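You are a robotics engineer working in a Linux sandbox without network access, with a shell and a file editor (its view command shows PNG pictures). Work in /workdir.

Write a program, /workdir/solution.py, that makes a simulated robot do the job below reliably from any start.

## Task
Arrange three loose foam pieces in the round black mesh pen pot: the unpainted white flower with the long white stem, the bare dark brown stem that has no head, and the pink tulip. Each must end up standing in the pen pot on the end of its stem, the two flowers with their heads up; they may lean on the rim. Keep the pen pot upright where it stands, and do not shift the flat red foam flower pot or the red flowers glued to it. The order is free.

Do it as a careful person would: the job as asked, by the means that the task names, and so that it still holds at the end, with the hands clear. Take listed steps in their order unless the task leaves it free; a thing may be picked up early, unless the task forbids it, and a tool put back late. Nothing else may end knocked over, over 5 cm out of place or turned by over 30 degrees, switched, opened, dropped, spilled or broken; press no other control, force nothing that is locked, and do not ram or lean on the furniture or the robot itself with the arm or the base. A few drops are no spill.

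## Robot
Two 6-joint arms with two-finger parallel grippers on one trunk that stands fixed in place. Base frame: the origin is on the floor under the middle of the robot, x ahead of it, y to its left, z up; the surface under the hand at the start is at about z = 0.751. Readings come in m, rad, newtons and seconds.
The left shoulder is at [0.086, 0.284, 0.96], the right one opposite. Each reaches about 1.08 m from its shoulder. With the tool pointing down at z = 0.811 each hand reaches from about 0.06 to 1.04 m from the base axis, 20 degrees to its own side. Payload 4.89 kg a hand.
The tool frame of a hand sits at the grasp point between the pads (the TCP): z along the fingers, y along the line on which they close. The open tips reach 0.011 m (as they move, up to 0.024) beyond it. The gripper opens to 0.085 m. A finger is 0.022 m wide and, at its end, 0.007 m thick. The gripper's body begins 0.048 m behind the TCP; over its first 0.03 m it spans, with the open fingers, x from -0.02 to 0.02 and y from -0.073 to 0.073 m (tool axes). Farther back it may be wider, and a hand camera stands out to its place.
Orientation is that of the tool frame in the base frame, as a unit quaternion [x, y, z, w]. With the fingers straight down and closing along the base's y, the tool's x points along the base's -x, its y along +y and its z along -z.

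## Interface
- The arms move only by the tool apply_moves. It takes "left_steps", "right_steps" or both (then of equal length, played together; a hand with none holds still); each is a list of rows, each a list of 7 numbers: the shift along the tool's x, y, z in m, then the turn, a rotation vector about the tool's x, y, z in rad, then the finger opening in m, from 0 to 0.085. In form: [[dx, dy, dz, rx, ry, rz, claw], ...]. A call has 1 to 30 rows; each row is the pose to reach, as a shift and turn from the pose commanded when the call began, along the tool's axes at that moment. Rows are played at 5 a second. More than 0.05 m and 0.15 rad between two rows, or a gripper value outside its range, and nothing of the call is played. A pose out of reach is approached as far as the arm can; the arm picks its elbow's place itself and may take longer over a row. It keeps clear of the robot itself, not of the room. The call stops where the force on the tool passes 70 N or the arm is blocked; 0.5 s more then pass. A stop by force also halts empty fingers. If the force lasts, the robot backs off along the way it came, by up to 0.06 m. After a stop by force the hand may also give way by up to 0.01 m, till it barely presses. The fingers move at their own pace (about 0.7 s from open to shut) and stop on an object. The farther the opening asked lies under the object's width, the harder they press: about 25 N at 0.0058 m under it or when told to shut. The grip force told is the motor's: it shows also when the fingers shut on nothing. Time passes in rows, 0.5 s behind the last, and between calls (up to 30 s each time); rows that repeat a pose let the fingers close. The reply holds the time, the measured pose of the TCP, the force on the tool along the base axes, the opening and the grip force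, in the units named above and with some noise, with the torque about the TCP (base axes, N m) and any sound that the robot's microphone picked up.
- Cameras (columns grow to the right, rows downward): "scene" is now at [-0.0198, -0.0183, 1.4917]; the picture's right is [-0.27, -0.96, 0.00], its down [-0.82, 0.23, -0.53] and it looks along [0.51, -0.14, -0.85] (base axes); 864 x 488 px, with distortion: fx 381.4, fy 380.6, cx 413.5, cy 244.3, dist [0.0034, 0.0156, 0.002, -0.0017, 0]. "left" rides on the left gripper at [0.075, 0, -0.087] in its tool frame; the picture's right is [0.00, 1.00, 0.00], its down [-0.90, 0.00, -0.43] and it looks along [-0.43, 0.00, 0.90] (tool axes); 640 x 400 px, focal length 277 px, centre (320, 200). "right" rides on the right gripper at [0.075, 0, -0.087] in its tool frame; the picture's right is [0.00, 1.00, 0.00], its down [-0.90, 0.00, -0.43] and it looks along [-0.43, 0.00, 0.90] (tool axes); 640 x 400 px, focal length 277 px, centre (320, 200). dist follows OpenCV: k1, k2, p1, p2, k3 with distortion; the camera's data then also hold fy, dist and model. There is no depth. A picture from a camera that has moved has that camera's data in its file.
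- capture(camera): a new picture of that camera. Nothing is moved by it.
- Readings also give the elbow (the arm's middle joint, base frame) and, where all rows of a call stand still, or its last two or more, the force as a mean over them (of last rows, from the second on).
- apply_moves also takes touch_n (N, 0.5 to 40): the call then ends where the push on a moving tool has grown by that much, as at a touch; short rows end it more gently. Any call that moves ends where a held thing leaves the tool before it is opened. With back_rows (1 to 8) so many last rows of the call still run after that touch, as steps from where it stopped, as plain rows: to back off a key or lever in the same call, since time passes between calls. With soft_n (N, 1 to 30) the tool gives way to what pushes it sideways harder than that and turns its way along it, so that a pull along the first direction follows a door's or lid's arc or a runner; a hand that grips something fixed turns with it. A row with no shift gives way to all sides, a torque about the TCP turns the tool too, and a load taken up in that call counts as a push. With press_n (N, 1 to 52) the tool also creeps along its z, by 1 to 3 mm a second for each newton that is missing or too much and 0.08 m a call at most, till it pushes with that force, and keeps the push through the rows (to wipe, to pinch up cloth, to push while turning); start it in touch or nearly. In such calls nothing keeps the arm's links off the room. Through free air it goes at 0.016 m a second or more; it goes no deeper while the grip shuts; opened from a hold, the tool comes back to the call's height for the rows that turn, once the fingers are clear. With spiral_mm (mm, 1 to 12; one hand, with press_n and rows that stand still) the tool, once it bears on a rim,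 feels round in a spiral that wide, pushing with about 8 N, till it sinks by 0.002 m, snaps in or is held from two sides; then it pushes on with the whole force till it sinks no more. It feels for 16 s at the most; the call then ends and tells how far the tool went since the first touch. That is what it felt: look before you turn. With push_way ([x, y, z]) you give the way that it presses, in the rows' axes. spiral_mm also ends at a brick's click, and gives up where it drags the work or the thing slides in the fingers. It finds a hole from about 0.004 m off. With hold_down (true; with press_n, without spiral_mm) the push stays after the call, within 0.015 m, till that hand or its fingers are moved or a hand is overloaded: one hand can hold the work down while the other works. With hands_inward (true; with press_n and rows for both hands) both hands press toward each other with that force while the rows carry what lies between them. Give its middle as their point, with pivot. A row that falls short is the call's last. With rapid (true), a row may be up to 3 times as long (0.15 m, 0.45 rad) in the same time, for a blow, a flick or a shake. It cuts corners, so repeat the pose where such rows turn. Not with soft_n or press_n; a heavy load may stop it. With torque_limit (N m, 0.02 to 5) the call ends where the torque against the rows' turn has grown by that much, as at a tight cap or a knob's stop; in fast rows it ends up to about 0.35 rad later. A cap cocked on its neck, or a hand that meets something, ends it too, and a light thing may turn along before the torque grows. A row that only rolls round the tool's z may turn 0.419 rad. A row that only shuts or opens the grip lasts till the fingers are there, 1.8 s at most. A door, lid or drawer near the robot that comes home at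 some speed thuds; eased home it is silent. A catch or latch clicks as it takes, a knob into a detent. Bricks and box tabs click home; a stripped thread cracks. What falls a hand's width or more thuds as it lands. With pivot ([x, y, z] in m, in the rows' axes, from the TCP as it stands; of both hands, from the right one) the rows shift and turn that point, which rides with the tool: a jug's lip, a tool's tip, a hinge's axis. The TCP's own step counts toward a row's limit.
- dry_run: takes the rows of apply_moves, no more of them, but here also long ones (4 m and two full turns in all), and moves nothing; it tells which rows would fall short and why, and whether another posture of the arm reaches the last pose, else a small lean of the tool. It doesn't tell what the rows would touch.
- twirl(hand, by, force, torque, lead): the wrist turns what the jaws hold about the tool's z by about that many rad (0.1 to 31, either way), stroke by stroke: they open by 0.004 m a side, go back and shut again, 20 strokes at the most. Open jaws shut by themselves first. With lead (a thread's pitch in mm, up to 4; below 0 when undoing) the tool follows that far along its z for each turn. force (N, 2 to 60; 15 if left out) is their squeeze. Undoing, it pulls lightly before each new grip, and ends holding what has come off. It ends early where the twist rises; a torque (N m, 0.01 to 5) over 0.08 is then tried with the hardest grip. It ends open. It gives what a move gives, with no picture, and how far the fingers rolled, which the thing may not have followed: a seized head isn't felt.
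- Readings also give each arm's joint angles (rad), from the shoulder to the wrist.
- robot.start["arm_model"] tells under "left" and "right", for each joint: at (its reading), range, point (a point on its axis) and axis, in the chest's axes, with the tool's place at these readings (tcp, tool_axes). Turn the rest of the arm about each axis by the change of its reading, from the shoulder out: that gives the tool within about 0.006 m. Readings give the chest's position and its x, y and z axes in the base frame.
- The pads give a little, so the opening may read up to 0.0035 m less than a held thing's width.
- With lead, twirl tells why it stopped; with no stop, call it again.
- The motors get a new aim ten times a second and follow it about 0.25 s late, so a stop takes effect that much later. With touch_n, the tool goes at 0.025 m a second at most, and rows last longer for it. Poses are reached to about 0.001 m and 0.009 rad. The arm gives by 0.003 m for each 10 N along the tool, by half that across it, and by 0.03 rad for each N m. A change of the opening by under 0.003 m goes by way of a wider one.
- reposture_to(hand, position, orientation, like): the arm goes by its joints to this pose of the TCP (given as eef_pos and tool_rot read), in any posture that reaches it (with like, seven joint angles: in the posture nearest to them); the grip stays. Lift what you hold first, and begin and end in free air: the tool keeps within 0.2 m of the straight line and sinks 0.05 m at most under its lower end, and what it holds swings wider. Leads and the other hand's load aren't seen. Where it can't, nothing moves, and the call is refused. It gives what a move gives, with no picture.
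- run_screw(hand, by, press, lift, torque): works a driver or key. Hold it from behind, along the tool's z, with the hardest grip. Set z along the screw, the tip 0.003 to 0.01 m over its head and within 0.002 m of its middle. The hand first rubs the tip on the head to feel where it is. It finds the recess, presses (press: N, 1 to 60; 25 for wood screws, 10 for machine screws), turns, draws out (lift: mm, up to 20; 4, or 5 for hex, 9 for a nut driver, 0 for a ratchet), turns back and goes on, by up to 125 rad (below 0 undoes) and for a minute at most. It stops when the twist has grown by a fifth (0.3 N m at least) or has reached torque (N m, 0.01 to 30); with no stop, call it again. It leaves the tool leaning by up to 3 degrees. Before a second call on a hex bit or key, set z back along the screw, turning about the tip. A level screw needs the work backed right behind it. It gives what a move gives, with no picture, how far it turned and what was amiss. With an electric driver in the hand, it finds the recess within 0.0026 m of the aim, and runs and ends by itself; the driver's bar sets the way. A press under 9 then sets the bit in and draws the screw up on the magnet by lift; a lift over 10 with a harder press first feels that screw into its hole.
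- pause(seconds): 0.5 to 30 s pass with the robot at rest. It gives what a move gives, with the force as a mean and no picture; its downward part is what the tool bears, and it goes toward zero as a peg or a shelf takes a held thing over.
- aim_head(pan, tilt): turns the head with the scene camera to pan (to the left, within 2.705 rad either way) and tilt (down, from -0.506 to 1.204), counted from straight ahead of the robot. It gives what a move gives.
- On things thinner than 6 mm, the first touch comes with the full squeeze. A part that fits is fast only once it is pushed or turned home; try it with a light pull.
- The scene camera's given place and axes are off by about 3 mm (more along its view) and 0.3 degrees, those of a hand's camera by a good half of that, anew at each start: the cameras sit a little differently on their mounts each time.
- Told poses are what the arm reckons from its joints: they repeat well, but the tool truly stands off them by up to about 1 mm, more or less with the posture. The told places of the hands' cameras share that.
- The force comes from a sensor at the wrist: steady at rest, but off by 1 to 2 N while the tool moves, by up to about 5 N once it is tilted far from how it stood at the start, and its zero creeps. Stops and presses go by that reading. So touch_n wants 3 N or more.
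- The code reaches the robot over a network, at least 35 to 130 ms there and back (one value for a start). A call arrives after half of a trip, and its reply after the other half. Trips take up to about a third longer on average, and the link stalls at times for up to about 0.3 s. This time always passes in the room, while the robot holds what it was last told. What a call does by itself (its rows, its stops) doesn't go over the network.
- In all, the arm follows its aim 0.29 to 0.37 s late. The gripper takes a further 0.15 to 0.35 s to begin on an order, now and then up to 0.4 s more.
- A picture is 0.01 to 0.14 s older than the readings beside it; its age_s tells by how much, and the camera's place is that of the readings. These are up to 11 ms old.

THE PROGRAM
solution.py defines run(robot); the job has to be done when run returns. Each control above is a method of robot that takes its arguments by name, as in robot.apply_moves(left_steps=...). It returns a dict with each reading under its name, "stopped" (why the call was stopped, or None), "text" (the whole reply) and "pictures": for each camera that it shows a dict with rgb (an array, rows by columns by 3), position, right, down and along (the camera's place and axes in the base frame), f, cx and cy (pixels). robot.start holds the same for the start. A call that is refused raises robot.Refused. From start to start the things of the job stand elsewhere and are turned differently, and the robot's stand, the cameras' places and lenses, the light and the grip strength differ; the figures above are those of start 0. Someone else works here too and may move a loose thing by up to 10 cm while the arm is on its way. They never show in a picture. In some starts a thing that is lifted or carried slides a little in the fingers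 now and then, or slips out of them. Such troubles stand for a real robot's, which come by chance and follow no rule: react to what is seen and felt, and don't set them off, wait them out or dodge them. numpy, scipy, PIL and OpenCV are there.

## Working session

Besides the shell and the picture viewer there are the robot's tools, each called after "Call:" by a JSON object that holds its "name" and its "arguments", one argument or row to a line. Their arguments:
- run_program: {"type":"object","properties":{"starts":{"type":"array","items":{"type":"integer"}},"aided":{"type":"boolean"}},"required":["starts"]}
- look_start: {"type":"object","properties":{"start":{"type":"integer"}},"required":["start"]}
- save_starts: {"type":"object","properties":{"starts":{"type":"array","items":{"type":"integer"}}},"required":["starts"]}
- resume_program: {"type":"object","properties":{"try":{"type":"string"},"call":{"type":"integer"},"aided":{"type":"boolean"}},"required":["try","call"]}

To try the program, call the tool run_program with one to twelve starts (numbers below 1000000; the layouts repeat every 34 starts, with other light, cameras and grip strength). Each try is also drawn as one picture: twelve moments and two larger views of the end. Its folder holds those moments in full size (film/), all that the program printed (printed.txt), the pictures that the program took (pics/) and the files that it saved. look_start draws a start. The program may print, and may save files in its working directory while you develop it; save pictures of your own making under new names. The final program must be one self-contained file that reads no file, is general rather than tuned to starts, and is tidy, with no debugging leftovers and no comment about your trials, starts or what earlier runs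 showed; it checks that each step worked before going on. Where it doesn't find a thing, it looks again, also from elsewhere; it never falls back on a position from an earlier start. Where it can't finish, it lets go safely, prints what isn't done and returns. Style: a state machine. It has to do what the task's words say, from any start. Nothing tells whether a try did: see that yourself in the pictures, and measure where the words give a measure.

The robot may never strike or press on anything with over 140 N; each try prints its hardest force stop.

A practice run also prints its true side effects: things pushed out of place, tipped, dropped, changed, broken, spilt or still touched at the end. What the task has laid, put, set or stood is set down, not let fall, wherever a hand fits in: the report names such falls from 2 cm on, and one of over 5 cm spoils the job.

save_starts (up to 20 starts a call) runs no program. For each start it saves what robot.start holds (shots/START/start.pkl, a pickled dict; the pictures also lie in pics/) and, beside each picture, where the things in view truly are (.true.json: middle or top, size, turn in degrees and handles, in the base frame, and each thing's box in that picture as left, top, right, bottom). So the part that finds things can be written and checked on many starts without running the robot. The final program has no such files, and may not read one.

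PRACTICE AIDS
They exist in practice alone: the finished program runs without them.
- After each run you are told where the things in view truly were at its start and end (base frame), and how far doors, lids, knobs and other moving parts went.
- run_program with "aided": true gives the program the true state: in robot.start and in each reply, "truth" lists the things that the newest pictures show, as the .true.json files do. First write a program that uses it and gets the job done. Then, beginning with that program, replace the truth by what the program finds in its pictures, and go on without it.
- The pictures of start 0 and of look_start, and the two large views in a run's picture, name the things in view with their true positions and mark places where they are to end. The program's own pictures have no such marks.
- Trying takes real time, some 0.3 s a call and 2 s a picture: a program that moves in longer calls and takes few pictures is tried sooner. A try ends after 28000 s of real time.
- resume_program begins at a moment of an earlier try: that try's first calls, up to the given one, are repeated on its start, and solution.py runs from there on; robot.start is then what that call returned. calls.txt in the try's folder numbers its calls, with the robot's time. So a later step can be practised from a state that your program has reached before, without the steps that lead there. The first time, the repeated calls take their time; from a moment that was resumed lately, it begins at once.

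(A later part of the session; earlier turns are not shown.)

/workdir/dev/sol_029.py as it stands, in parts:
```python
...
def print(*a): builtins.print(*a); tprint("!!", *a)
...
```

Call:
{"name": "run_program", "arguments": {
  "starts": [307,310,313,316,319,322,325,328,331,334,337,339]
}}

```text
start 307: the program ran to its end; ended at 375 s after 141 calls; force stops 0; side effects: none; picture: runs/030_start307/film.png
truly, at the start (base frame, m): unpainted foam flower middle [0.398, -0.238, 0.755], turned -136.0 degrees; foam stem middle [0.37, 0.2, 0.755], turned -16.0 degrees; foam tulip middle [0.698, 0.004, 0.799], turned 89.0 degrees; wooden box lid middle [0.7, -0.426, 0.819], turned to -0.0 degrees (shut 0.0, open 100.0); foam offcut middle [0.722, 0.229, 0.823], turned 94.0 degrees; foam offcut middle [0.678, 0.233, 0.789], turned 3.0 degrees; foam offcut middle [0.731, 0.222, 0.806], turned 67.0 degrees; pen pot middle [0.414, 0.008, 0.799], turned 103.0 degrees; wooden box middle [0.7, -0.426, 0.781], turned 85.0 degrees; foam offcut middle [0.679, 0.351, 0.819], turned 96.0 degrees; foam offcut middle [0.704, 0.329, 0.81], turned 144.0 degrees; foam flower middle [0.806, 0.033, 0.791], turned 90.0 degrees; foam flower middle [0.835, 0.084, 0.791], turned 90.0 degrees; foam leaf middle [0.797, 0.167, 0.785], turned 126.0 degrees; foam flower middle [0.855, -0.163, 0.791], turned 90.0 degrees; foam flower middle [0.809, -0.045, 0.791], turned 90.0 degrees
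truly, at the end (base frame, m): unpainted foam flower middle [0.35, 0.004, 0.897], turned 65.0 degrees; pen pot top [0.414, 0.008, 0.754], turned 103.0 degrees; foam stem middle [0.378, 0.008, 0.846], turned -177.0 degrees; foam tulip middle [0.494, -0.015, 0.894], turned -3.0 degrees
truly, parts that move: wooden box lid turns from 0 (shut) to 100 (open) degrees: -0 at the start, -0 to -0 on the way, -0 at the end
APPROACH (brown stem): it has been moved
All three pieces stand in the pen pot.

start 310: the program ran to its end; ended at 363 s after 131 calls; force stops 0; side effects: none; picture: runs/030_start310/film.png
truly, at the start (base frame, m): unpainted foam flower middle [0.414, -0.244, 0.755], turned 6.0 degrees; pen pot top [0.457, 0.089, 0.754], turned -15.0 degrees; foam stem middle [0.472, 0.295, 0.755], turned 43.0 degrees; foam tulip middle [0.748, -0.046, 0.799], turned 89.0 degrees; foam offcut middle [0.729, 0.301, 0.819], turned 96.0 degrees; foam offcut middle [0.754, 0.278, 0.81], turned 144.0 degrees; foam offcut middle [0.742, 0.367, 0.786], turned 65.0 degrees; foam bar middle [0.781, 0.378, 0.795], turned 29.0 degrees; foam offcut middle [0.828, 0.307, 0.828], turned 121.0 degrees; foam scrap middle [0.79, 0.357, 0.793], turned 102.0 degrees; foam offcut middle [0.83, 0.288, 0.806], turned 101.0 degrees; foam offcut middle [0.842, 0.298, 0.79], turned 55.0 degrees; foam offcut middle [0.772, 0.178, 0.823], turned 94.0 degrees; foam offcut middle [0.728, 0.183, 0.789], turned 2.0 degrees; foam offcut middle [0.781, 0.172, 0.806], turned 67.0 degrees; hot glue stick middle [0.894, 0.381, 0.785], turned 121.0 degrees
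truly, at the end (base frame, m): unpainted foam flower middle [0.443, 0.152, 0.902], turned -56.0 degrees; pen pot top [0.457, 0.089, 0.754], turned -15.0 degrees; foam stem middle [0.473, 0.062, 0.849], turned 110.0 degrees; foam tulip middle [0.43, 0.176, 0.894], turned 116.0 degrees
truly, parts that move: wooden box lid turns from 0 (shut) to 100 (open) degrees: -0 at the start, -0 to -0 on the way, -0 at the end
AIM (pink tulip): it has swivelled in the fingers
All three pieces stand in the pen pot.

start 313: the program ran to its end; ended at 364 s after 132 calls; force stops 0; side effects: none; picture: runs/030_start313/film.png
truly, at the start (base frame, m): unpainted foam flower middle [0.342, -0.352, 0.755], turned -174.0 degrees; pen pot top [0.282, 0.074, 0.754], turned -160.0 degrees; foam stem middle [0.297, 0.34, 0.755], turned -68.0 degrees; foam tulip middle [0.648, -0.046, 0.799], turned 89.0 degrees; foam offcut middle [0.728, 0.307, 0.828], turned 121.0 degrees; foam offcut middle [0.629, 0.301, 0.819], turned 96.0 degrees; foam offcut middle [0.654, 0.278, 0.81], turned 144.0 degrees; foam offcut middle [0.73, 0.288, 0.806], turned 101.0 degrees; foam offcut middle [0.672, 0.178, 0.823], turned 94.0 degrees; foam offcut middle [0.742, 0.298, 0.79], turned 55.0 degrees; foam scrap middle [0.69, 0.357, 0.793], turned 102.0 degrees; foam offcut middle [0.681, 0.172, 0.806], turned 67.0 degrees; foam bar middle [0.681, 0.378, 0.795], turned 29.0 degrees; foam offcut middle [0.642, 0.367, 0.786], turned 65.0 degrees; foam offcut middle [0.628, 0.183, 0.789], turned 2.0 degrees; foam leaf middle [0.756, 0.21, 0.786], turned 177.0 degrees
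truly, at the end (base frame, m): unpainted foam flower middle [0.244, 0.011, 0.895], turned 52.0 degrees; pen pot top [0.282, 0.072, 0.754], turned -160.0 degrees; foam stem middle [0.308, 0.098, 0.847], turned 41.0 degrees; foam tulip middle [0.352, 0.121, 0.893], turned 43.0 degrees
truly, parts that move: wooden box lid turns from 0 (shut) to 100 (open) degrees: -0 at the start, -0 to -0 on the way, -0 at the end
LOWER (white flower): the pen pot has moved
All three pieces stand in the pen pot.

start 316: the program ran to its end; ended at 329 s after 121 calls; force stops 0; side effects: none; picture: runs/030_start316/film.png
truly, at the start (base frame, m): unpainted foam flower middle [0.441, -0.34, 0.755], turned -179.0 degrees; pen pot top [0.529, 0.068, 0.754], turned 62.0 degrees; foam stem middle [0.379, 0.302, 0.755], turned 54.0 degrees; foam tulip middle [0.698, -0.046, 0.799], turned 89.0 degrees; foam flower middle [0.811, -0.174, 0.791], turned 90.0 degrees; foam flower middle [0.809, -0.096, 0.791], turned 90.0 degrees; foam flower middle [0.854, -0.213, 0.791], turned 90.0 degrees; foam offcut middle [0.679, 0.301, 0.819], turned 96.0 degrees; foam offcut middle [0.704, 0.278, 0.81], turned 144.0 degrees; foam offcut middle [0.722, 0.178, 0.823], turned 94.0 degrees; foam flower middle [0.806, -0.017, 0.791], turned 90.0 degrees; wooden box lid middle [0.7, -0.476, 0.819], turned to -0.0 degrees (shut 0.0, open 100.0); foam offcut middle [0.678, 0.183, 0.789], turned 2.0 degrees; foam offcut middle [0.731, 0.172, 0.806], turned 67.0 degrees; foam offcut middle [0.778, 0.307, 0.828], turned 121.0 degrees; foam offcut middle [0.692, 0.367, 0.786], turned 65.0 degrees
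truly, at the end (base frame, m): unpainted foam flower middle [0.46, 0.082, 0.891], turned 25.0 degrees; pen pot top [0.529, 0.068, 0.754], turned 62.0 degrees; foam stem middle [0.56, 0.051, 0.846], turned 154.0 degrees; foam tulip middle [0.597, 0.02, 0.896], turned -20.0 degrees
truly, parts that move: wooden box lid turns from 0 (shut) to 100 (open) degrees: -0 at the start, -0 to -0 on the way, -0 at the end
All three pieces stand in the pen pot.

start 319: the program ran to its end; ended at 324 s after 122 calls; force stops 0; side effects: none; picture: runs/030_start319/film.png
truly, at the start (base frame, m): unpainted foam flower middle [0.41, -0.352, 0.755], turned -19.0 degrees; foam stem middle [0.351, 0.262, 0.755], turned -117.0 degrees; foam tulip middle [0.648, -0.096, 0.799], turned 89.0 degrees; foam offcut middle [0.672, 0.129, 0.823], turned 94.0 degrees; foam offcut middle [0.629, 0.251, 0.819], turned 96.0 degrees; foam offcut middle [0.628, 0.133, 0.789], turned 3.0 degrees; foam offcut middle [0.654, 0.229, 0.81], turned 144.0 degrees; foam offcut middle [0.681, 0.122, 0.806], turned 67.0 degrees; foam offcut middle [0.728, 0.257, 0.828], turned 121.0 degrees; foam flower middle [0.761, -0.223, 0.791], turned 90.0 degrees; foam offcut middle [0.73, 0.238, 0.806], turned 101.0 degrees; wooden box lid middle [0.65, -0.526, 0.819], turned to -0.0 degrees (shut 0.0, open 100.0); foam offcut middle [0.642, 0.317, 0.786], turned 65.0 degrees; foam scrap middle [0.689, 0.307, 0.793], turned 102.0 degrees; foam bar middle [0.681, 0.328, 0.795], turned 29.0 degrees; foam leaf middle [0.756, 0.16, 0.786], turned 177.0 degrees
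truly, at the end (base frame, m): unpainted foam flower middle [0.237, -0.017, 0.89], turned 10.0 degrees; foam stem middle [0.347, 0.002, 0.848], turned 174.0 degrees; foam tulip middle [0.226, 0.004, 0.891], turned 173.0 degrees
truly, parts that move: wooden box lid turns from 0 (shut) to 100 (open) degrees: -0 at the start, -0 to -0 on the way, -0 at the end
All three pieces stand in the pen pot.

start 322: the program ran to its end; ended at 348 s after 128 calls; force stops 0; side effects: none; picture: runs/030_start322/film.png
truly, at the start (base frame, m): unpainted foam flower middle [0.375, -0.004, 0.756], turned -88.0 degrees; pen pot top [0.448, 0.129, 0.754], turned -86.0 degrees; foam stem middle [0.363, 0.484, 0.755], turned -108.0 degrees; foam tulip middle [0.648, 0.004, 0.799], turned 89.0 degrees; foam flower middle [0.759, -0.046, 0.791], turned 90.0 degrees; foam flower middle [0.756, 0.033, 0.791], turned 90.0 degrees; foam flower middle [0.761, -0.124, 0.791], turned 90.0 degrees; foam flower middle [0.785, 0.084, 0.791], turned 90.0 degrees; foam flower middle [0.804, -0.163, 0.791], turned 90.0 degrees; pen pot middle [0.448, 0.129, 0.799], turned -86.0 degrees; foam offcut middle [0.629, 0.351, 0.819], turned 96.0 degrees; foam offcut middle [0.672, 0.228, 0.823], turned 94.0 degrees; foam offcut middle [0.681, 0.222, 0.806], turned 67.0 degrees; foam leaf middle [0.747, 0.167, 0.785], turned 126.0 degrees; foam scrap middle [0.821, 0.102, 0.786], turned 133.0 degrees; foam scrap middle [0.805, 0.127, 0.786], turned 134.0 degrees
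truly, at the end (base frame, m): unpainted foam flower middle [0.374, 0.136, 0.89], turned -1.0 degrees; pen pot top [0.448, 0.129, 0.754], turned -86.0 degrees; foam stem middle [0.484, 0.128, 0.846], turned 176.0 degrees; foam tulip middle [0.525, 0.095, 0.898], turned -34.0 degrees
truly, parts that move: wooden box lid turns from 0 (shut) to 100 (open) degrees: -0 at the start, -0 to -0 on the way, -0 at the end
All three pieces stand in the pen pot.

start 325: the program ran to its end; ended at 393 s after 145 calls; force stops 0; side effects: none; picture: runs/030_start325/film.png
truly, at the start (base frame, m): unpainted foam flower middle [0.284, -0.207, 0.755], turned 173.0 degrees; pen pot top [0.431, 0.145, 0.754], turned -157.0 degrees; foam stem middle [0.303, 0.311, 0.755], turned -93.0 degrees; foam tulip middle [0.648, 0.004, 0.799], turned 89.0 degrees; foam offcut middle [0.672, 0.228, 0.823], turned 94.0 degrees; foam offcut middle [0.629, 0.351, 0.819], turned 96.0 degrees; foam offcut middle [0.654, 0.328, 0.81], turned 144.0 degrees; foam offcut middle [0.628, 0.233, 0.789], turned 2.0 degrees; foam offcut middle [0.681, 0.222, 0.806], turned 67.0 degrees; foam offcut middle [0.728, 0.357, 0.828], turned 121.0 degrees; foam flower middle [0.761, -0.124, 0.791], turned 90.0 degrees; foam offcut middle [0.73, 0.338, 0.806], turned 101.0 degrees; pen pot middle [0.431, 0.145, 0.799], turned -157.0 degrees; foam flower middle [0.759, -0.046, 0.791], turned 90.0 degrees; foam offcut middle [0.642, 0.417, 0.786], turned 65.0 degrees; foam scrap middle [0.69, 0.407, 0.793], turned 102.0 degrees
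truly, at the end (base frame, m): unpainted foam flower middle [0.362, 0.136, 0.899], turned 33.0 degrees; pen pot top [0.43, 0.145, 0.754], turned -157.0 degrees; foam stem middle [0.395, 0.154, 0.846], turned 159.0 degrees; foam tulip middle [0.514, 0.142, 0.894], turned -10.0 degrees
truly, parts that move: wooden box lid turns from 0 (shut) to 100 (open) degrees: -0 at the start, -0 to -0 on the way, -0 at the end
All three pieces stand in the pen pot.

start 328: the program ran to its end; ended at 372 s after 135 calls; force stops 0; side effects: none; picture: runs/030_start328/film.png
truly, at the start (base frame, m): unpainted foam flower middle [0.367, -0.243, 0.755], turned 28.0 degrees; pen pot top [0.514, 0.221, 0.754], turned -92.0 degrees; foam stem middle [0.326, 0.299, 0.755], turned 78.0 degrees; foam tulip middle [0.698, -0.046, 0.799], turned 89.0 degrees; foam flower middle [0.811, -0.173, 0.791], turned 90.0 degrees; foam flower middle [0.809, -0.095, 0.791], turned 90.0 degrees; foam flower middle [0.855, -0.213, 0.791], turned 90.0 degrees; foam flower middle [0.806, -0.017, 0.791], turned 90.0 degrees; foam offcut middle [0.679, 0.301, 0.819], turned 96.0 degrees; foam flower middle [0.835, 0.034, 0.791], turned 90.0 degrees; pen pot middle [0.514, 0.221, 0.799], turned -92.0 degrees; foam offcut middle [0.704, 0.279, 0.81], turned 144.0 degrees; foam offcut middle [0.692, 0.367, 0.786], turned 65.0 degrees; foam offcut middle [0.778, 0.307, 0.828], turned 121.0 degrees; foam offcut middle [0.722, 0.179, 0.823], turned 94.0 degrees; foam bar middle [0.731, 0.378, 0.795], turned 29.0 degrees
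truly, at the end (base frame, m): unpainted foam flower middle [0.441, 0.234, 0.891], turned 10.0 degrees; pen pot top [0.511, 0.22, 0.754], turned -93.0 degrees; foam stem middle [0.547, 0.226, 0.846], turned -173.0 degrees; foam tulip middle [0.594, 0.199, 0.896], turned -16.0 degrees
truly, parts that move: wooden box lid turns from 0 (shut) to 100 (open) degrees: -0 at the start, -0 to -0 on the way, -0 at the end
APPROACH (brown stem): it has been moved
All three pieces stand in the pen pot.

start 331: the program ran to its end; ended at 344 s after 127 calls; force stops 0; side effects: none; picture: runs/030_start331/film.png
truly, at the start (base frame, m): unpainted foam flower middle [0.35, -0.362, 0.755], turned -172.0 degrees; pen pot top [0.501, 0.1, 0.754], turned -98.0 degrees; foam stem middle [0.418, 0.299, 0.755], turned -121.0 degrees; foam tulip middle [0.698, -0.046, 0.799], turned 89.0 degrees; foam offcut middle [0.679, 0.301, 0.819], turned 96.0 degrees; foam offcut middle [0.722, 0.178, 0.823], turned 94.0 degrees; foam offcut middle [0.704, 0.278, 0.81], turned 144.0 degrees; foam offcut middle [0.778, 0.307, 0.828], turned 121.0 degrees; foam offcut middle [0.678, 0.183, 0.789], turned 2.0 degrees; foam offcut middle [0.731, 0.172, 0.806], turned 67.0 degrees; foam offcut middle [0.78, 0.288, 0.806], turned 101.0 degrees; foam flower middle [0.811, -0.174, 0.791], turned 90.0 degrees; foam offcut middle [0.692, 0.367, 0.786], turned 65.0 degrees; wooden box lid middle [0.7, -0.476, 0.819], turned to -0.0 degrees (shut 0.0, open 100.0); foam scrap middle [0.74, 0.357, 0.793], turned 102.0 degrees; foam bar middle [0.731, 0.378, 0.795], turned 29.0 degrees
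truly, at the end (base frame, m): unpainted foam flower middle [0.437, 0.07, 0.899], turned 33.0 degrees; pen pot top [0.501, 0.1, 0.754], turned -98.0 degrees; foam stem middle [0.465, 0.092, 0.847], turned -179.0 degrees; foam tulip middle [0.582, 0.09, 0.895], turned -29.0 degrees
truly, parts that move: wooden box lid turns from 0 (shut) to 100 (open) degrees: -0 at the start, -0 to -0 on the way, -0 at the end
All three pieces stand in the pen pot.

start 334: the program ran to its end; ended at 426 s after 159 calls; force stops 0; side effects: none; picture: runs/030_start334/film.png
truly, at the start (base frame, m): unpainted foam flower middle [0.418, -0.119, 0.756], turned -81.0 degrees; pen pot top [0.524, 0.108, 0.754], turned -121.0 degrees; foam stem middle [0.429, 0.485, 0.755], turned 16.0 degrees; foam tulip middle [0.698, -0.046, 0.799], turned 89.0 degrees; pen pot middle [0.524, 0.108, 0.799], turned -121.0 degrees; foam flower middle [0.809, -0.096, 0.791], turned 90.0 degrees; foam flower middle [0.806, -0.017, 0.791], turned 90.0 degrees; foam flower middle [0.811, -0.174, 0.791], turned 90.0 degrees; foam sheet offcut middle [0.674, 0.531, 0.766], turned 102.0 degrees; foam offcut middle [0.692, 0.367, 0.786], turned 65.0 degrees; foam bar middle [0.731, 0.378, 0.795], turned 29.0 degrees; foam offcut middle [0.679, 0.301, 0.819], turned 96.0 degrees; foam flower middle [0.835, 0.034, 0.791], turned 90.0 degrees; foam scrap middle [0.74, 0.357, 0.793], turned 102.0 degrees; foam offcut middle [0.704, 0.278, 0.81], turned 144.0 degrees; foam offcut middle [0.778, 0.307, 0.828], turned 121.0 degrees
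truly, at the end (base frame, m): unpainted foam flower middle [0.453, 0.079, 0.896], turned 39.0 degrees; pen pot top [0.521, 0.105, 0.754], turned -122.0 degrees; foam stem middle [0.485, 0.111, 0.848], turned -177.0 degrees; foam tulip middle [0.606, 0.117, 0.891], turned 13.0 degrees
truly, parts that move: wooden box lid turns from 0 (shut) to 100 (open) degrees: -0 at the start, -0 to -0 on the way, -0 at the end
APPROACH (brown stem): it has been moved
APPROACH (pink tulip): it has been moved
All three pieces stand in the pen pot.

start 337: the program ran to its end; ended at 308 s after 111 calls; force stops 0; side effects: none; picture: runs/030_start337/film.png
truly, at the start (base frame, m): unpainted foam flower middle [0.452, -0.033, 0.755], turned 174.0 degrees; pen pot top [0.283, 0.007, 0.754], turned 162.0 degrees; foam stem middle [0.396, 0.446, 0.755], turned 33.0 degrees; foam tulip middle [0.648, -0.046, 0.799], turned 89.0 degrees; foam offcut middle [0.629, 0.301, 0.819], turned 96.0 degrees; foam bar middle [0.681, 0.378, 0.795], turned 29.0 degrees; foam offcut middle [0.642, 0.367, 0.786], turned 65.0 degrees; foam offcut middle [0.728, 0.307, 0.828], turned 121.0 degrees; foam scrap middle [0.689, 0.357, 0.793], turned 102.0 degrees; foam offcut middle [0.654, 0.279, 0.81], turned 144.0 degrees; foam flower middle [0.761, -0.173, 0.791], turned 90.0 degrees; foam flower middle [0.759, -0.095, 0.791], turned 90.0 degrees; foam offcut middle [0.73, 0.288, 0.806], turned 101.0 degrees; foam offcut middle [0.742, 0.298, 0.79], turned 55.0 degrees; foam flower middle [0.805, -0.213, 0.791], turned 90.0 degrees; foam flower middle [0.756, -0.017, 0.791], turned 90.0 degrees
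truly, at the end (base frame, m): unpainted foam flower middle [0.219, -0.006, 0.901], turned 38.0 degrees; pen pot top [0.283, 0.008, 0.754], turned 162.0 degrees; foam stem middle [0.309, 0.026, 0.849], turned 36.0 degrees; foam tulip middle [0.336, 0.055, 0.903], turned 57.0 degrees
truly, parts that move: wooden box lid turns from 0 (shut) to 100 (open) degrees: -0 at the start, -0 to -0 on the way, -0 at the end
CARRY (pink tulip): it slipped out of the fingers
All three pieces stand in the pen pot.

start 339: the program ran to its end; ended at 323 s after 123 calls; force stops 0; side effects: none; picture: runs/030_start339/film.png
truly, at the start (base frame, m): unpainted foam flower middle [0.485, -0.391, 0.755], turned -132.0 degrees; pen pot top [0.446, -0.044, 0.754], turned 126.0 degrees; foam stem middle [0.386, 0.232, 0.755], turned 82.0 degrees; foam tulip middle [0.748, -0.096, 0.799], turned 89.0 degrees; wooden box lid middle [0.75, -0.526, 0.819], turned to -0.0 degrees (shut 0.0, open 100.0); pen pot middle [0.446, -0.044, 0.799], turned 126.0 degrees; foam offcut middle [0.728, 0.133, 0.789], turned 2.0 degrees; foam offcut middle [0.772, 0.128, 0.823], turned 94.0 degrees; wooden box middle [0.75, -0.526, 0.781], turned 85.0 degrees; foam offcut middle [0.729, 0.251, 0.819], turned 96.0 degrees; foam offcut middle [0.781, 0.122, 0.806], turned 67.0 degrees; foam offcut middle [0.754, 0.228, 0.81], turned 144.0 degrees; foam flower middle [0.885, -0.016, 0.791], turned 90.0 degrees; foam flower middle [0.856, -0.067, 0.791], turned 90.0 degrees; foam flower middle [0.861, -0.224, 0.791], turned 90.0 degrees; foam offcut middle [0.828, 0.257, 0.828], turned 121.0 degrees
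truly, at the end (base frame, m): unpainted foam flower middle [0.372, -0.048, 0.893], turned 17.0 degrees; foam stem middle [0.41, -0.037, 0.847], turned 166.0 degrees; foam tulip middle [0.528, -0.041, 0.895], turned -10.0 degrees
truly, parts that move: wooden box lid turns from 0 (shut) to 100 (open) degrees: -0 at the start, -0 to -0 on the way, -0 at the end
All three pieces stand in the pen pot.
```

```bash
cd /workdir; ls runs/030_start319 runs/030_start319/film; python3 -c "
import cv2;print(cv2.imread('runs/030_start319/film.png').shape)
import glob
for f in sorted(glob.glob('runs/030_start319/film/*'))[-3:]:
    i=cv2.imread(f);print(f,None if i is None else i.shape)"
```

```text
runs/030_start319:
calls.txt
film
film.png
pics
printed.txt
solution.py

runs/030_start319/film:
00_0s.png
01_13s.png
02_58s.png
03_72s.png
04_92s.png
05_114s.png
06_136s.png
07_169s.png
08_203s.png
09_229s.png
10_271s.png
11_324s.png
(1000, 1280, 3)
runs/030_start319/film/09_229s.png (400, 640, 3)
runs/030_start319/film/10_271s.png (400, 640, 3)
runs/030_start319/film/11_324s.png (400, 640, 3)
```

View /workdir/runs/030_start319/film.png

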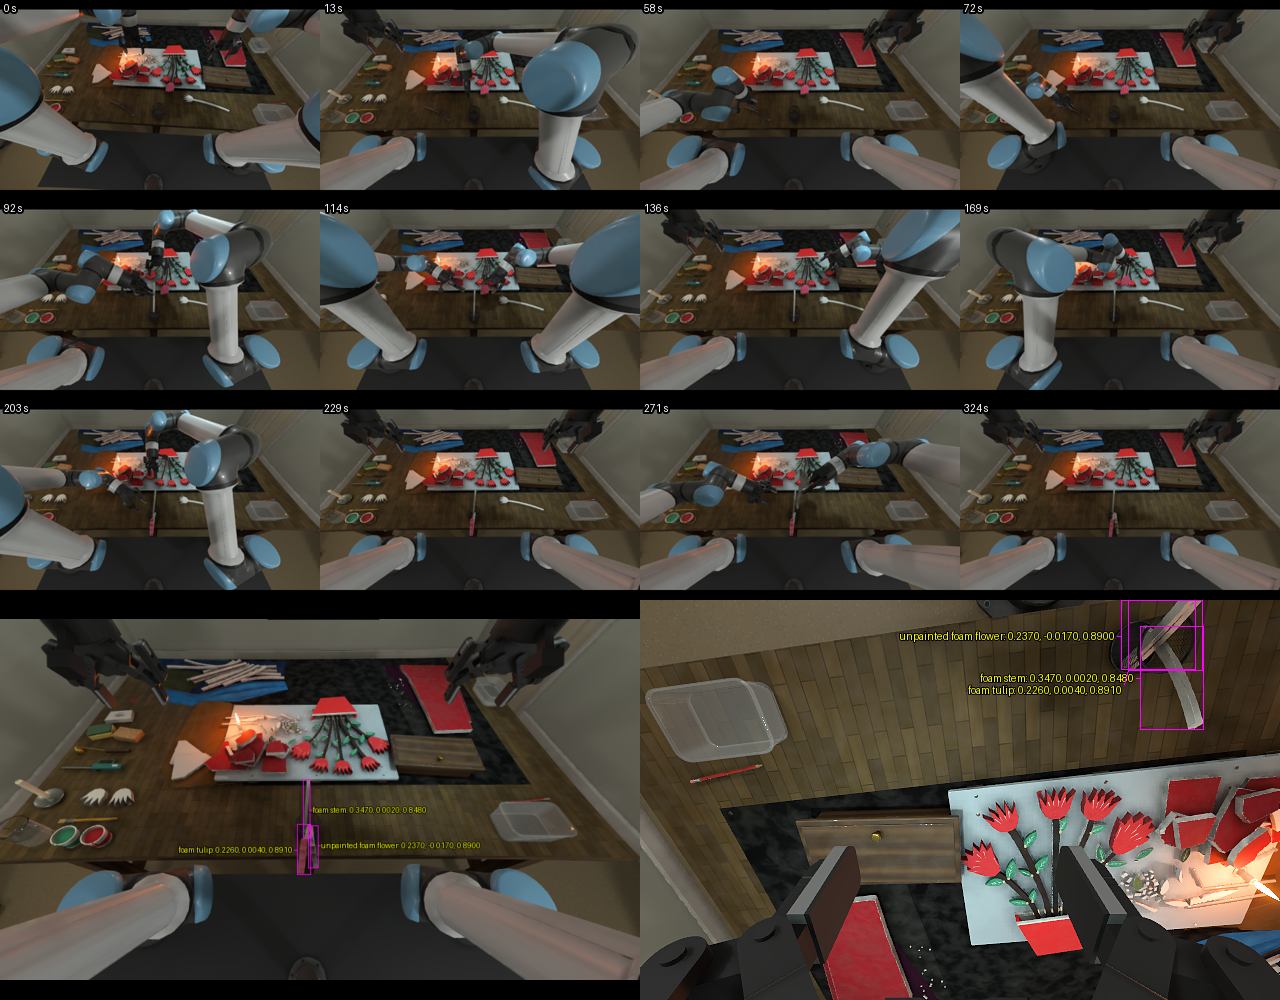

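```bash
cd /workdir/dev; cat > last.py <<'E'
import sys,glob,cv2,numpy as np
ims=[]
for d in sorted(glob.glob(f'/workdir/runs/{sys.argv[1]}_*')):
    f=[f for f in sorted(glob.glob(d+'/pics/*.png')) if 'scene' not in f][-1]
    im=cv2.resize((255*(cv2.imread(f)/255)**.75).astype(np.uint8),(480,300),interpolation=cv2.INTER_AREA);cv2.putText(im,d.split('start')[1],(5,18),0,.6,(0,255,255),2);ims.append(im)
while len(ims)%4: ims.append(0*ims[0])
cv2.imwrite('z.png',np.vstack([np.hstack(ims[i:i+4]) for i in range(0,len(ims),4)]))
E
python3 last.py 030
```

```text
(no output)
```

View /workdir/dev/z.png

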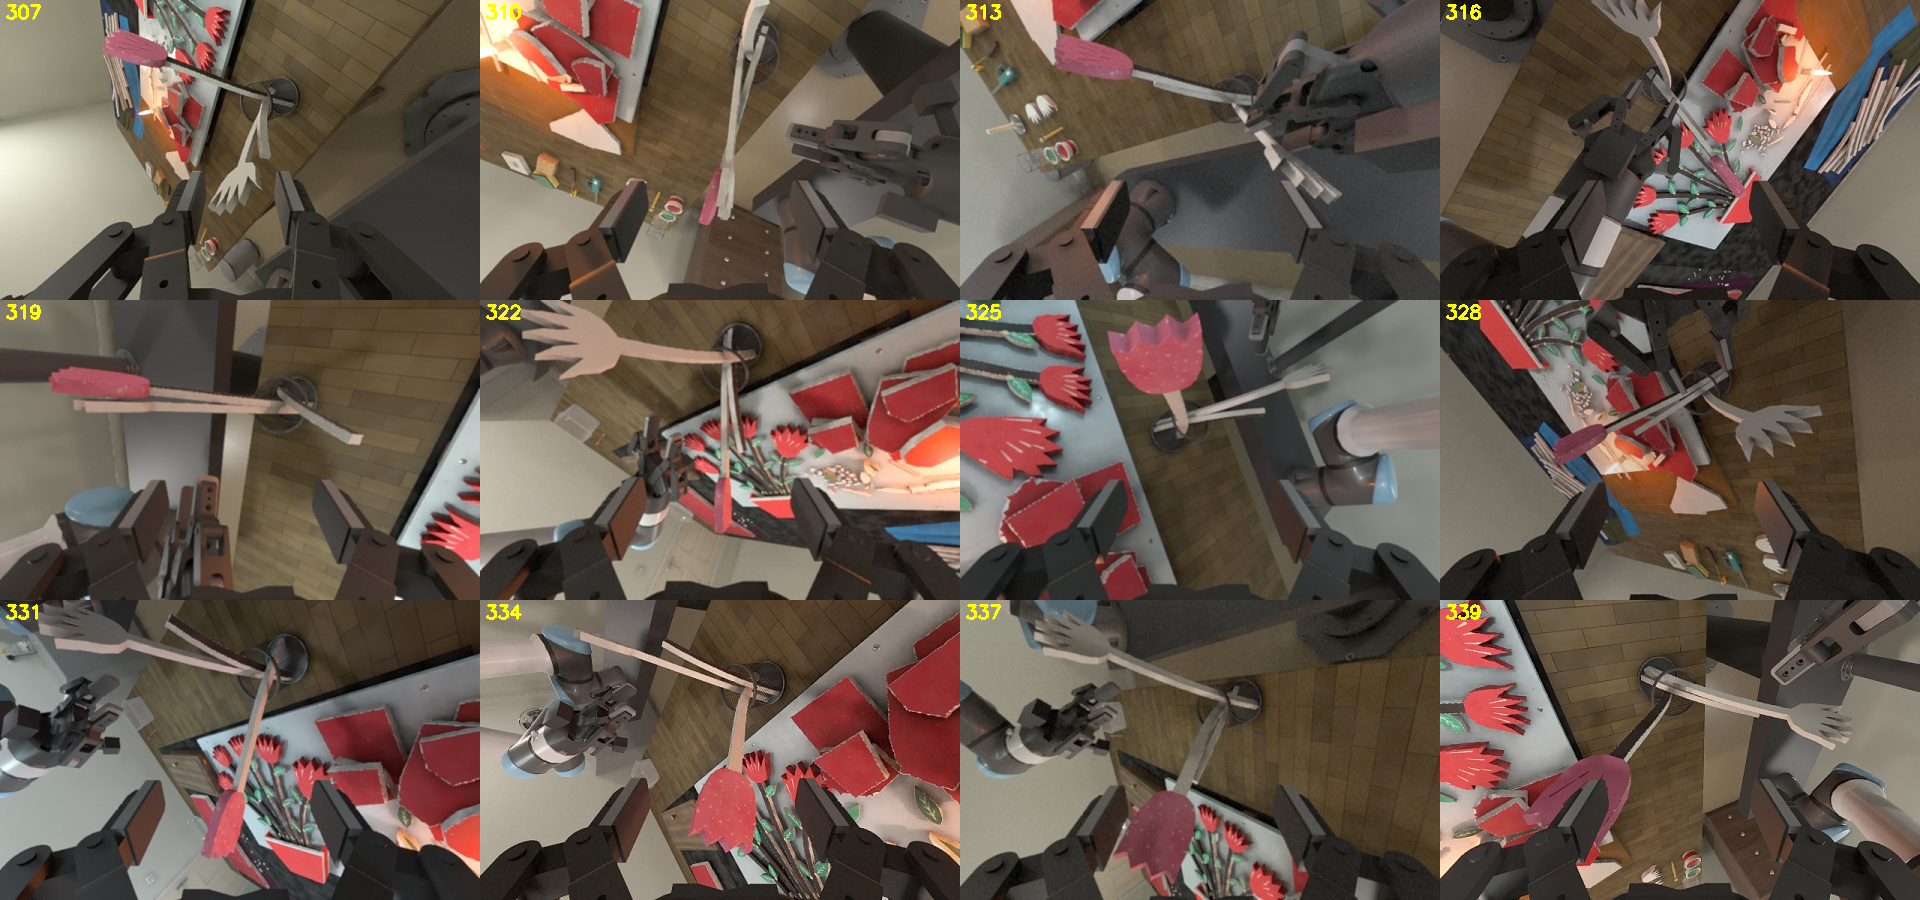

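Call:
{"name": "run_program", "arguments": {
  "starts": [308,311,314,317,320,323,326,329,332,335,338]
}}

```text
start 308: the program ran to its end; ended at 373 s after 125 calls; force stops 0; side effects: none; picture: runs/031_start308/film.png
truly, at the start (base frame, m): unpainted foam flower middle [0.466, -0.215, 0.756], turned -143.0 degrees; foam stem middle [0.391, 0.153, 0.755], turned -91.0 degrees; foam tulip middle [0.698, 0.004, 0.799], turned 89.0 degrees; foam offcut middle [0.679, 0.351, 0.819], turned 96.0 degrees; foam offcut middle [0.704, 0.328, 0.81], turned 144.0 degrees; foam offcut middle [0.722, 0.228, 0.823], turned 94.0 degrees; foam offcut middle [0.778, 0.357, 0.828], turned 121.0 degrees; foam offcut middle [0.678, 0.233, 0.789], turned 2.0 degrees; foam offcut middle [0.731, 0.222, 0.806], turned 67.0 degrees; foam offcut middle [0.78, 0.338, 0.806], turned 101.0 degrees; foam scrap middle [0.74, 0.407, 0.793], turned 102.0 degrees; foam offcut middle [0.692, 0.417, 0.786], turned 65.0 degrees; foam bar middle [0.731, 0.428, 0.795], turned 29.0 degrees; wooden box lid middle [0.7, -0.426, 0.819], turned to -0.0 degrees (shut 0.0, open 100.0); foam offcut middle [0.792, 0.348, 0.79], turned 55.0 degrees; foam leaf middle [0.806, 0.26, 0.786], turned 177.0 degrees
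truly, at the end (base frame, m): unpainted foam flower middle [0.433, 0.195, 0.899], turned 9.0 degrees; pen pot top [0.497, 0.22, 0.754], turned 166.0 degrees; foam stem middle [0.461, 0.217, 0.848], turned 177.0 degrees; foam tulip middle [0.575, 0.185, 0.891], turned -24.0 degrees
truly, parts that move: wooden box lid turns from 0 (shut) to 100 (open) degrees: -0 at the start, -0 to -0 on the way, -0 at the end
All three pieces stand in the pen pot.

start 311: the program ran to its end; ended at 373 s after 122 calls; force stops 0; side effects: none; picture: runs/031_start311/film.png
truly, at the start (base frame, m): unpainted foam flower middle [0.422, -0.194, 0.755], turned -140.0 degrees; pen pot top [0.509, 0.066, 0.754], turned 89.0 degrees; foam stem middle [0.439, 0.183, 0.755], turned -162.0 degrees; foam tulip middle [0.698, -0.046, 0.799], turned 89.0 degrees; foam offcut middle [0.722, 0.178, 0.823], turned 94.0 degrees; foam offcut middle [0.679, 0.301, 0.819], turned 96.0 degrees; foam offcut middle [0.678, 0.183, 0.789], turned 2.0 degrees; foam offcut middle [0.704, 0.278, 0.81], turned 144.0 degrees; foam offcut middle [0.731, 0.172, 0.806], turned 67.0 degrees; foam offcut middle [0.778, 0.307, 0.828], turned 121.0 degrees; foam offcut middle [0.78, 0.288, 0.806], turned 101.0 degrees; foam leaf middle [0.806, 0.21, 0.786], turned 177.0 degrees; pen pot middle [0.509, 0.066, 0.799], turned 89.0 degrees; foam scrap middle [0.74, 0.357, 0.793], turned 102.0 degrees; foam offcut middle [0.792, 0.298, 0.79], turned 55.0 degrees; foam offcut middle [0.692, 0.367, 0.786], turned 65.0 degrees
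truly, at the end (base frame, m): unpainted foam flower middle [0.466, 0.11, 0.9], turned 16.0 degrees; pen pot top [0.509, 0.066, 0.754], turned 89.0 degrees; foam stem middle [0.486, 0.095, 0.847], turned 135.0 degrees; foam tulip middle [0.564, 0.0, 0.891], turned -45.0 degrees
truly, parts that move: wooden box lid turns from 0 (shut) to 100 (open) degrees: -0 at the start, -0 to -0 on the way, -0 at the end
All three pieces stand in the pen pot.

start 314: the program ran to its end; ended at 354 s after 118 calls; force stops 0; side effects: none; picture: runs/031_start314/film.png
truly, at the start (base frame, m): unpainted foam flower middle [0.342, -0.272, 0.755], turned 136.0 degrees; foam stem middle [0.399, 0.549, 0.755], turned 53.0 degrees; foam tulip middle [0.648, 0.004, 0.799], turned 89.0 degrees; foam flower middle [0.761, -0.124, 0.791], turned 90.0 degrees; foam offcut middle [0.728, 0.357, 0.828], turned 121.0 degrees; foam flower middle [0.759, -0.046, 0.791], turned 90.0 degrees; foam offcut middle [0.629, 0.351, 0.819], turned 96.0 degrees; foam offcut middle [0.654, 0.328, 0.81], turned 144.0 degrees; foam flower middle [0.804, -0.163, 0.791], turned 90.0 degrees; foam bar middle [0.681, 0.428, 0.795], turned 29.0 degrees; foam scrap middle [0.69, 0.407, 0.793], turned 102.0 degrees; foam offcut middle [0.73, 0.338, 0.806], turned 101.0 degrees; foam flower middle [0.756, 0.033, 0.791], turned 90.0 degrees; foam offcut middle [0.642, 0.417, 0.786], turned 65.0 degrees; foam offcut middle [0.742, 0.348, 0.79], turned 55.0 degrees; foam offcut middle [0.672, 0.228, 0.823], turned 94.0 degrees
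truly, at the end (base frame, m): unpainted foam flower middle [0.264, 0.002, 0.893], turned 65.0 degrees; foam stem middle [0.343, 0.082, 0.849], turned 19.0 degrees; foam tulip middle [0.235, 0.013, 0.892], turned -144.0 degrees
truly, parts that move: wooden box lid turns from 0 (shut) to 100 (open) degrees: -0 at the start, -0 to -0 on the way, -0 at the end
All three pieces stand in the pen pot.

start 317: the program ran to its end; ended at 415 s after 136 calls; force stops 0; side effects: none; picture: runs/031_start317/film.png
truly, at the start (base frame, m): unpainted foam flower middle [0.4, -0.304, 0.755], turned 128.0 degrees; pen pot top [0.369, -0.084, 0.754], turned 151.0 degrees; foam stem middle [0.415, 0.242, 0.755], turned -43.0 degrees; foam tulip middle [0.698, -0.096, 0.799], turned 89.0 degrees; wooden box lid middle [0.7, -0.526, 0.819], turned to -0.0 degrees (shut 0.0, open 100.0); foam offcut middle [0.722, 0.129, 0.823], turned 94.0 degrees; foam offcut middle [0.678, 0.133, 0.789], turned 3.0 degrees; foam offcut middle [0.679, 0.251, 0.819], turned 96.0 degrees; foam offcut middle [0.731, 0.122, 0.806], turned 67.0 degrees; foam offcut middle [0.704, 0.229, 0.81], turned 144.0 degrees; wooden box middle [0.7, -0.526, 0.781], turned 85.0 degrees; foam flower middle [0.855, -0.263, 0.791], turned 90.0 degrees; foam flower middle [0.811, -0.223, 0.791], turned 90.0 degrees; foam offcut middle [0.778, 0.257, 0.828], turned 121.0 degrees; foam offcut middle [0.78, 0.238, 0.806], turned 101.0 degrees; foam flower middle [0.835, -0.016, 0.791], turned 90.0 degrees
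truly, at the end (base frame, m): unpainted foam flower middle [0.303, -0.111, 0.898], turned 42.0 degrees; pen pot top [0.369, -0.084, 0.754], turned 151.0 degrees; foam stem middle [0.336, -0.069, 0.847], turned 165.0 degrees; foam tulip middle [0.45, -0.111, 0.891], turned -14.0 degrees
truly, parts that move: wooden box lid turns from 0 (shut) to 100 (open) degrees: -0 at the start, -0 to -0 on the way, -0 at the end
APPROACH (brown stem): it has been moved
All three pieces stand in the pen pot.

start 320: the program ran to its end; ended at 379 s after 126 calls; force stops 0; side effects: none; picture: runs/031_start320/film.png
truly, at the start (base frame, m): unpainted foam flower middle [0.462, -0.352, 0.755], turned 158.0 degrees; pen pot top [0.408, 0.161, 0.754], turned 176.0 degrees; foam stem middle [0.382, 0.452, 0.755], turned 106.0 degrees; foam tulip middle [0.748, -0.046, 0.799], turned 89.0 degrees; foam offcut middle [0.729, 0.301, 0.819], turned 96.0 degrees; foam offcut middle [0.742, 0.367, 0.786], turned 65.0 degrees; foam offcut middle [0.754, 0.278, 0.81], turned 144.0 degrees; foam bar middle [0.781, 0.378, 0.795], turned 29.0 degrees; foam scrap middle [0.79, 0.357, 0.793], turned 102.0 degrees; foam offcut middle [0.828, 0.307, 0.828], turned 121.0 degrees; foam offcut middle [0.728, 0.183, 0.789], turned 2.0 degrees; foam sheet offcut middle [0.724, 0.531, 0.766], turned 102.0 degrees; foam offcut middle [0.772, 0.178, 0.823], turned 94.0 degrees; pen pot middle [0.408, 0.161, 0.799], turned 176.0 degrees; foam offcut middle [0.83, 0.288, 0.806], turned 101.0 degrees; foam offcut middle [0.842, 0.298, 0.79], turned 55.0 degrees
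truly, at the end (base frame, m): unpainted foam flower middle [0.342, 0.151, 0.896], turned 53.0 degrees; pen pot top [0.408, 0.162, 0.754], turned 176.0 degrees; foam stem middle [0.443, 0.172, 0.846], turned -171.0 degrees; foam tulip middle [0.493, 0.153, 0.894], turned -14.0 degrees
truly, parts that move: wooden box lid turns from 0 (shut) to 100 (open) degrees: -0 at the start, -0 to -0 on the way, -0 at the end
All three pieces stand in the pen pot.

start 323: the program ran to its end; ended at 389 s after 125 calls; force stops 0; side effects: none; picture: runs/031_start323/film.png
truly, at the start (base frame, m): unpainted foam flower middle [0.401, -0.227, 0.755], turned 0.0 degrees; foam stem middle [0.427, 0.274, 0.756], turned -6.0 degrees; foam tulip middle [0.648, 0.004, 0.799], turned 89.0 degrees; foam offcut middle [0.728, 0.357, 0.828], turned 121.0 degrees; foam offcut middle [0.629, 0.351, 0.819], turned 96.0 degrees; foam offcut middle [0.654, 0.328, 0.81], turned 144.0 degrees; foam bar middle [0.681, 0.428, 0.795], turned 29.0 degrees; foam scrap middle [0.69, 0.407, 0.793], turned 102.0 degrees; foam offcut middle [0.642, 0.417, 0.786], turned 65.0 degrees; foam offcut middle [0.73, 0.338, 0.806], turned 101.0 degrees; foam offcut middle [0.742, 0.348, 0.79], turned 55.0 degrees; foam offcut middle [0.672, 0.228, 0.823], turned 94.0 degrees; wooden box lid middle [0.65, -0.426, 0.819], turned to -0.0 degrees (shut 0.0, open 100.0); hot glue stick middle [0.794, 0.431, 0.785], turned 121.0 degrees; candle stub middle [0.831, 0.407, 0.801], turned 90.0 degrees; foam offcut middle [0.681, 0.222, 0.806], turned 67.0 degrees
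truly, at the end (base frame, m): unpainted foam flower middle [0.324, 0.058, 0.89], turned 0.0 degrees; pen pot top [0.399, 0.055, 0.754], turned 165.0 degrees; foam stem middle [0.432, 0.07, 0.849], turned 9.0 degrees; foam tulip middle [0.485, 0.063, 0.891], turned 1.0 degrees
truly, parts that move: wooden box lid turns from 0 (shut) to 100 (open) degrees: -0 at the start, -0 to -0 on the way, -0 at the end
All three pieces stand in the pen pot.

start 326: the program ran to its end; ended at 403 s after 134 calls; force stops 0; side effects: none; picture: runs/031_start326/film.png
truly, at the start (base frame, m): unpainted foam flower middle [0.432, -0.408, 0.755], turned -7.0 degrees; pen pot top [0.435, 0.204, 0.754], turned -50.0 degrees; foam stem middle [0.376, 0.47, 0.755], turned 10.0 degrees; foam tulip middle [0.648, -0.046, 0.799], turned 89.0 degrees; foam offcut middle [0.629, 0.301, 0.819], turned 96.0 degrees; foam offcut middle [0.654, 0.278, 0.81], turned 144.0 degrees; foam offcut middle [0.642, 0.367, 0.786], turned 65.0 degrees; foam bar middle [0.681, 0.378, 0.795], turned 29.0 degrees; foam offcut middle [0.728, 0.307, 0.828], turned 121.0 degrees; foam scrap middle [0.69, 0.357, 0.793], turned 102.0 degrees; foam offcut middle [0.672, 0.178, 0.823], turned 94.0 degrees; foam offcut middle [0.73, 0.288, 0.806], turned 101.0 degrees; foam offcut middle [0.628, 0.183, 0.789], turned 2.0 degrees; foam offcut middle [0.742, 0.298, 0.79], turned 55.0 degrees; pen pot middle [0.435, 0.204, 0.799], turned -50.0 degrees; foam offcut middle [0.681, 0.172, 0.806], turned 67.0 degrees
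truly, at the end (base frame, m): unpainted foam flower middle [0.361, 0.215, 0.891], turned -6.0 degrees; pen pot top [0.435, 0.204, 0.754], turned -50.0 degrees; foam stem middle [0.401, 0.218, 0.847], turned 155.0 degrees; foam tulip middle [0.364, 0.25, 0.895], turned 151.0 degrees
truly, parts that move: wooden box lid turns from 0 (shut) to 100 (open) degrees: -0 at the start, -0 to -0 on the way, -0 at the end
All three pieces stand in the pen pot.

start 329: the program ran to its end; ended at 365 s after 121 calls; force stops 0; side effects: none; picture: runs/031_start329/film.png
truly, at the start (base frame, m): unpainted foam flower middle [0.42, -0.381, 0.755], turned 63.0 degrees; foam stem middle [0.439, 0.408, 0.755], turned 94.0 degrees; foam tulip middle [0.698, -0.096, 0.799], turned 89.0 degrees; foam offcut middle [0.679, 0.251, 0.819], turned 96.0 degrees; foam offcut middle [0.678, 0.133, 0.789], turned 2.0 degrees; foam offcut middle [0.704, 0.228, 0.81], turned 144.0 degrees; wooden box lid middle [0.7, -0.526, 0.819], turned to -0.0 degrees (shut 0.0, open 100.0); foam offcut middle [0.722, 0.128, 0.823], turned 94.0 degrees; foam offcut middle [0.731, 0.122, 0.806], turned 67.0 degrees; foam offcut middle [0.692, 0.317, 0.786], turned 65.0 degrees; wooden box middle [0.7, -0.526, 0.781], turned 85.0 degrees; foam offcut middle [0.778, 0.257, 0.828], turned 121.0 degrees; foam flower middle [0.854, -0.263, 0.791], turned 90.0 degrees; foam flower middle [0.811, -0.224, 0.791], turned 90.0 degrees; pen pot middle [0.381, -0.001, 0.799], turned -174.0 degrees; foam bar middle [0.731, 0.328, 0.795], turned 29.0 degrees
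truly, at the end (base frame, m): unpainted foam flower middle [0.31, -0.005, 0.893], turned 15.0 degrees; pen pot top [0.382, 0.001, 0.754], turned -174.0 degrees; foam stem middle [0.345, -0.005, 0.847], turned -165.0 degrees; foam tulip middle [0.466, 0.008, 0.894], turned 3.0 degrees
truly, parts that move: wooden box lid turns from 0 (shut) to 100 (open) degrees: -0 at the start, -0 to -0 on the way, -0 at the end
All three pieces stand in the pen pot.

start 332: the program ran to its end; ended at 358 s after 119 calls; force stops 0; side effects: none; picture: runs/031_start332/film.png
truly, at the start (base frame, m): unpainted foam flower middle [0.403, -0.216, 0.755], turned 114.0 degrees; pen pot top [0.381, 0.064, 0.754], turned 48.0 degrees; foam stem middle [0.453, 0.402, 0.755], turned 61.0 degrees; foam tulip middle [0.698, -0.046, 0.799], turned 89.0 degrees; foam offcut middle [0.679, 0.301, 0.819], turned 96.0 degrees; foam offcut middle [0.704, 0.278, 0.81], turned 144.0 degrees; foam offcut middle [0.778, 0.307, 0.828], turned 121.0 degrees; foam offcut middle [0.722, 0.178, 0.823], turned 94.0 degrees; foam offcut middle [0.692, 0.367, 0.786], turned 65.0 degrees; foam bar middle [0.731, 0.378, 0.795], turned 29.0 degrees; foam scrap middle [0.74, 0.357, 0.793], turned 102.0 degrees; foam offcut middle [0.78, 0.288, 0.806], turned 101.0 degrees; foam offcut middle [0.678, 0.183, 0.789], turned 2.0 degrees; foam offcut middle [0.731, 0.172, 0.806], turned 67.0 degrees; foam offcut middle [0.792, 0.298, 0.79], turned 55.0 degrees; foam leaf middle [0.806, 0.21, 0.786], turned 177.0 degrees
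truly, at the end (base frame, m): unpainted foam flower middle [0.313, 0.043, 0.898], turned 33.0 degrees; foam stem middle [0.416, 0.055, 0.847], turned 174.0 degrees; foam tulip middle [0.314, 0.114, 0.893], turned 155.0 degrees
truly, parts that move: wooden box lid turns from 0 (shut) to 100 (open) degrees: -0 at the start, -0 to -0 on the way, -0 at the end
All three pieces stand in the pen pot.

start 335: the program ran to its end; ended at 426 s after 141 calls; force stops 0; side effects: none; picture: runs/031_start335/film.png
truly, at the start (base frame, m): unpainted foam flower middle [0.361, -0.111, 0.755], turned 131.0 degrees; pen pot top [0.465, 0.178, 0.754], turned -149.0 degrees; foam stem middle [0.348, 0.349, 0.755], turned 48.0 degrees; foam tulip middle [0.648, 0.004, 0.799], turned 89.0 degrees; foam flower middle [0.759, -0.046, 0.791], turned 90.0 degrees; foam flower middle [0.761, -0.124, 0.791], turned 90.0 degrees; foam flower middle [0.756, 0.033, 0.791], turned 90.0 degrees; foam offcut middle [0.629, 0.351, 0.819], turned 96.0 degrees; foam flower middle [0.804, -0.163, 0.791], turned 90.0 degrees; foam flower middle [0.785, 0.084, 0.791], turned 90.0 degrees; foam offcut middle [0.654, 0.328, 0.81], turned 144.0 degrees; foam offcut middle [0.642, 0.417, 0.786], turned 65.0 degrees; pen pot middle [0.465, 0.178, 0.799], turned -149.0 degrees; foam bar middle [0.681, 0.428, 0.795], turned 29.0 degrees; foam scrap middle [0.69, 0.407, 0.793], turned 102.0 degrees; foam offcut middle [0.728, 0.357, 0.828], turned 121.0 degrees
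truly, at the end (base frame, m): unpainted foam flower middle [0.401, 0.145, 0.897], turned 26.0 degrees; pen pot top [0.466, 0.174, 0.754], turned -150.0 degrees; foam stem middle [0.485, 0.205, 0.847], turned 46.0 degrees; foam tulip middle [0.53, 0.234, 0.892], turned 44.0 degrees
truly, parts that move: wooden box lid turns from 0 (shut) to 100 (open) degrees: -0 at the start, -0 to -0 on the way, -0 at the end
AIM (pink tulip): it has swivelled in the fingers
All three pieces stand in the pen pot.

start 338: the program ran to its end; ended at 411 s after 140 calls; force stops 0; side effects: none; picture: runs/031_start338/film.png
truly, at the start (base frame, m): unpainted foam flower middle [0.47, -0.291, 0.755], turned 147.0 degrees; pen pot top [0.34, 0.118, 0.754], turned -102.0 degrees; foam stem middle [0.452, 0.435, 0.755], turned 74.0 degrees; foam tulip middle [0.698, -0.046, 0.799], turned 89.0 degrees; foam offcut middle [0.679, 0.301, 0.819], turned 96.0 degrees; foam offcut middle [0.704, 0.278, 0.81], turned 144.0 degrees; foam offcut middle [0.722, 0.178, 0.823], turned 94.0 degrees; foam offcut middle [0.778, 0.307, 0.828], turned 121.0 degrees; foam offcut middle [0.692, 0.367, 0.786], turned 65.0 degrees; foam offcut middle [0.678, 0.183, 0.789], turned 2.0 degrees; foam bar middle [0.731, 0.378, 0.795], turned 29.0 degrees; foam scrap middle [0.74, 0.357, 0.793], turned 102.0 degrees; foam offcut middle [0.731, 0.172, 0.806], turned 67.0 degrees; foam offcut middle [0.78, 0.288, 0.806], turned 101.0 degrees; foam offcut middle [0.792, 0.298, 0.79], turned 55.0 degrees; foam flower middle [0.811, -0.174, 0.791], turned 90.0 degrees
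truly, at the end (base frame, m): unpainted foam flower middle [0.274, 0.098, 0.893], turned 55.0 degrees; pen pot top [0.34, 0.118, 0.754], turned -102.0 degrees; foam stem middle [0.376, 0.114, 0.846], turned 174.0 degrees; foam tulip middle [0.418, 0.088, 0.896], turned -12.0 degrees
truly, parts that move: wooden box lid turns from 0 (shut) to 100 (open) degrees: -0 at the start, -0 to -0 on the way, -0 at the end
APPROACH (brown stem): it has been moved
All three pieces stand in the pen pot.
```

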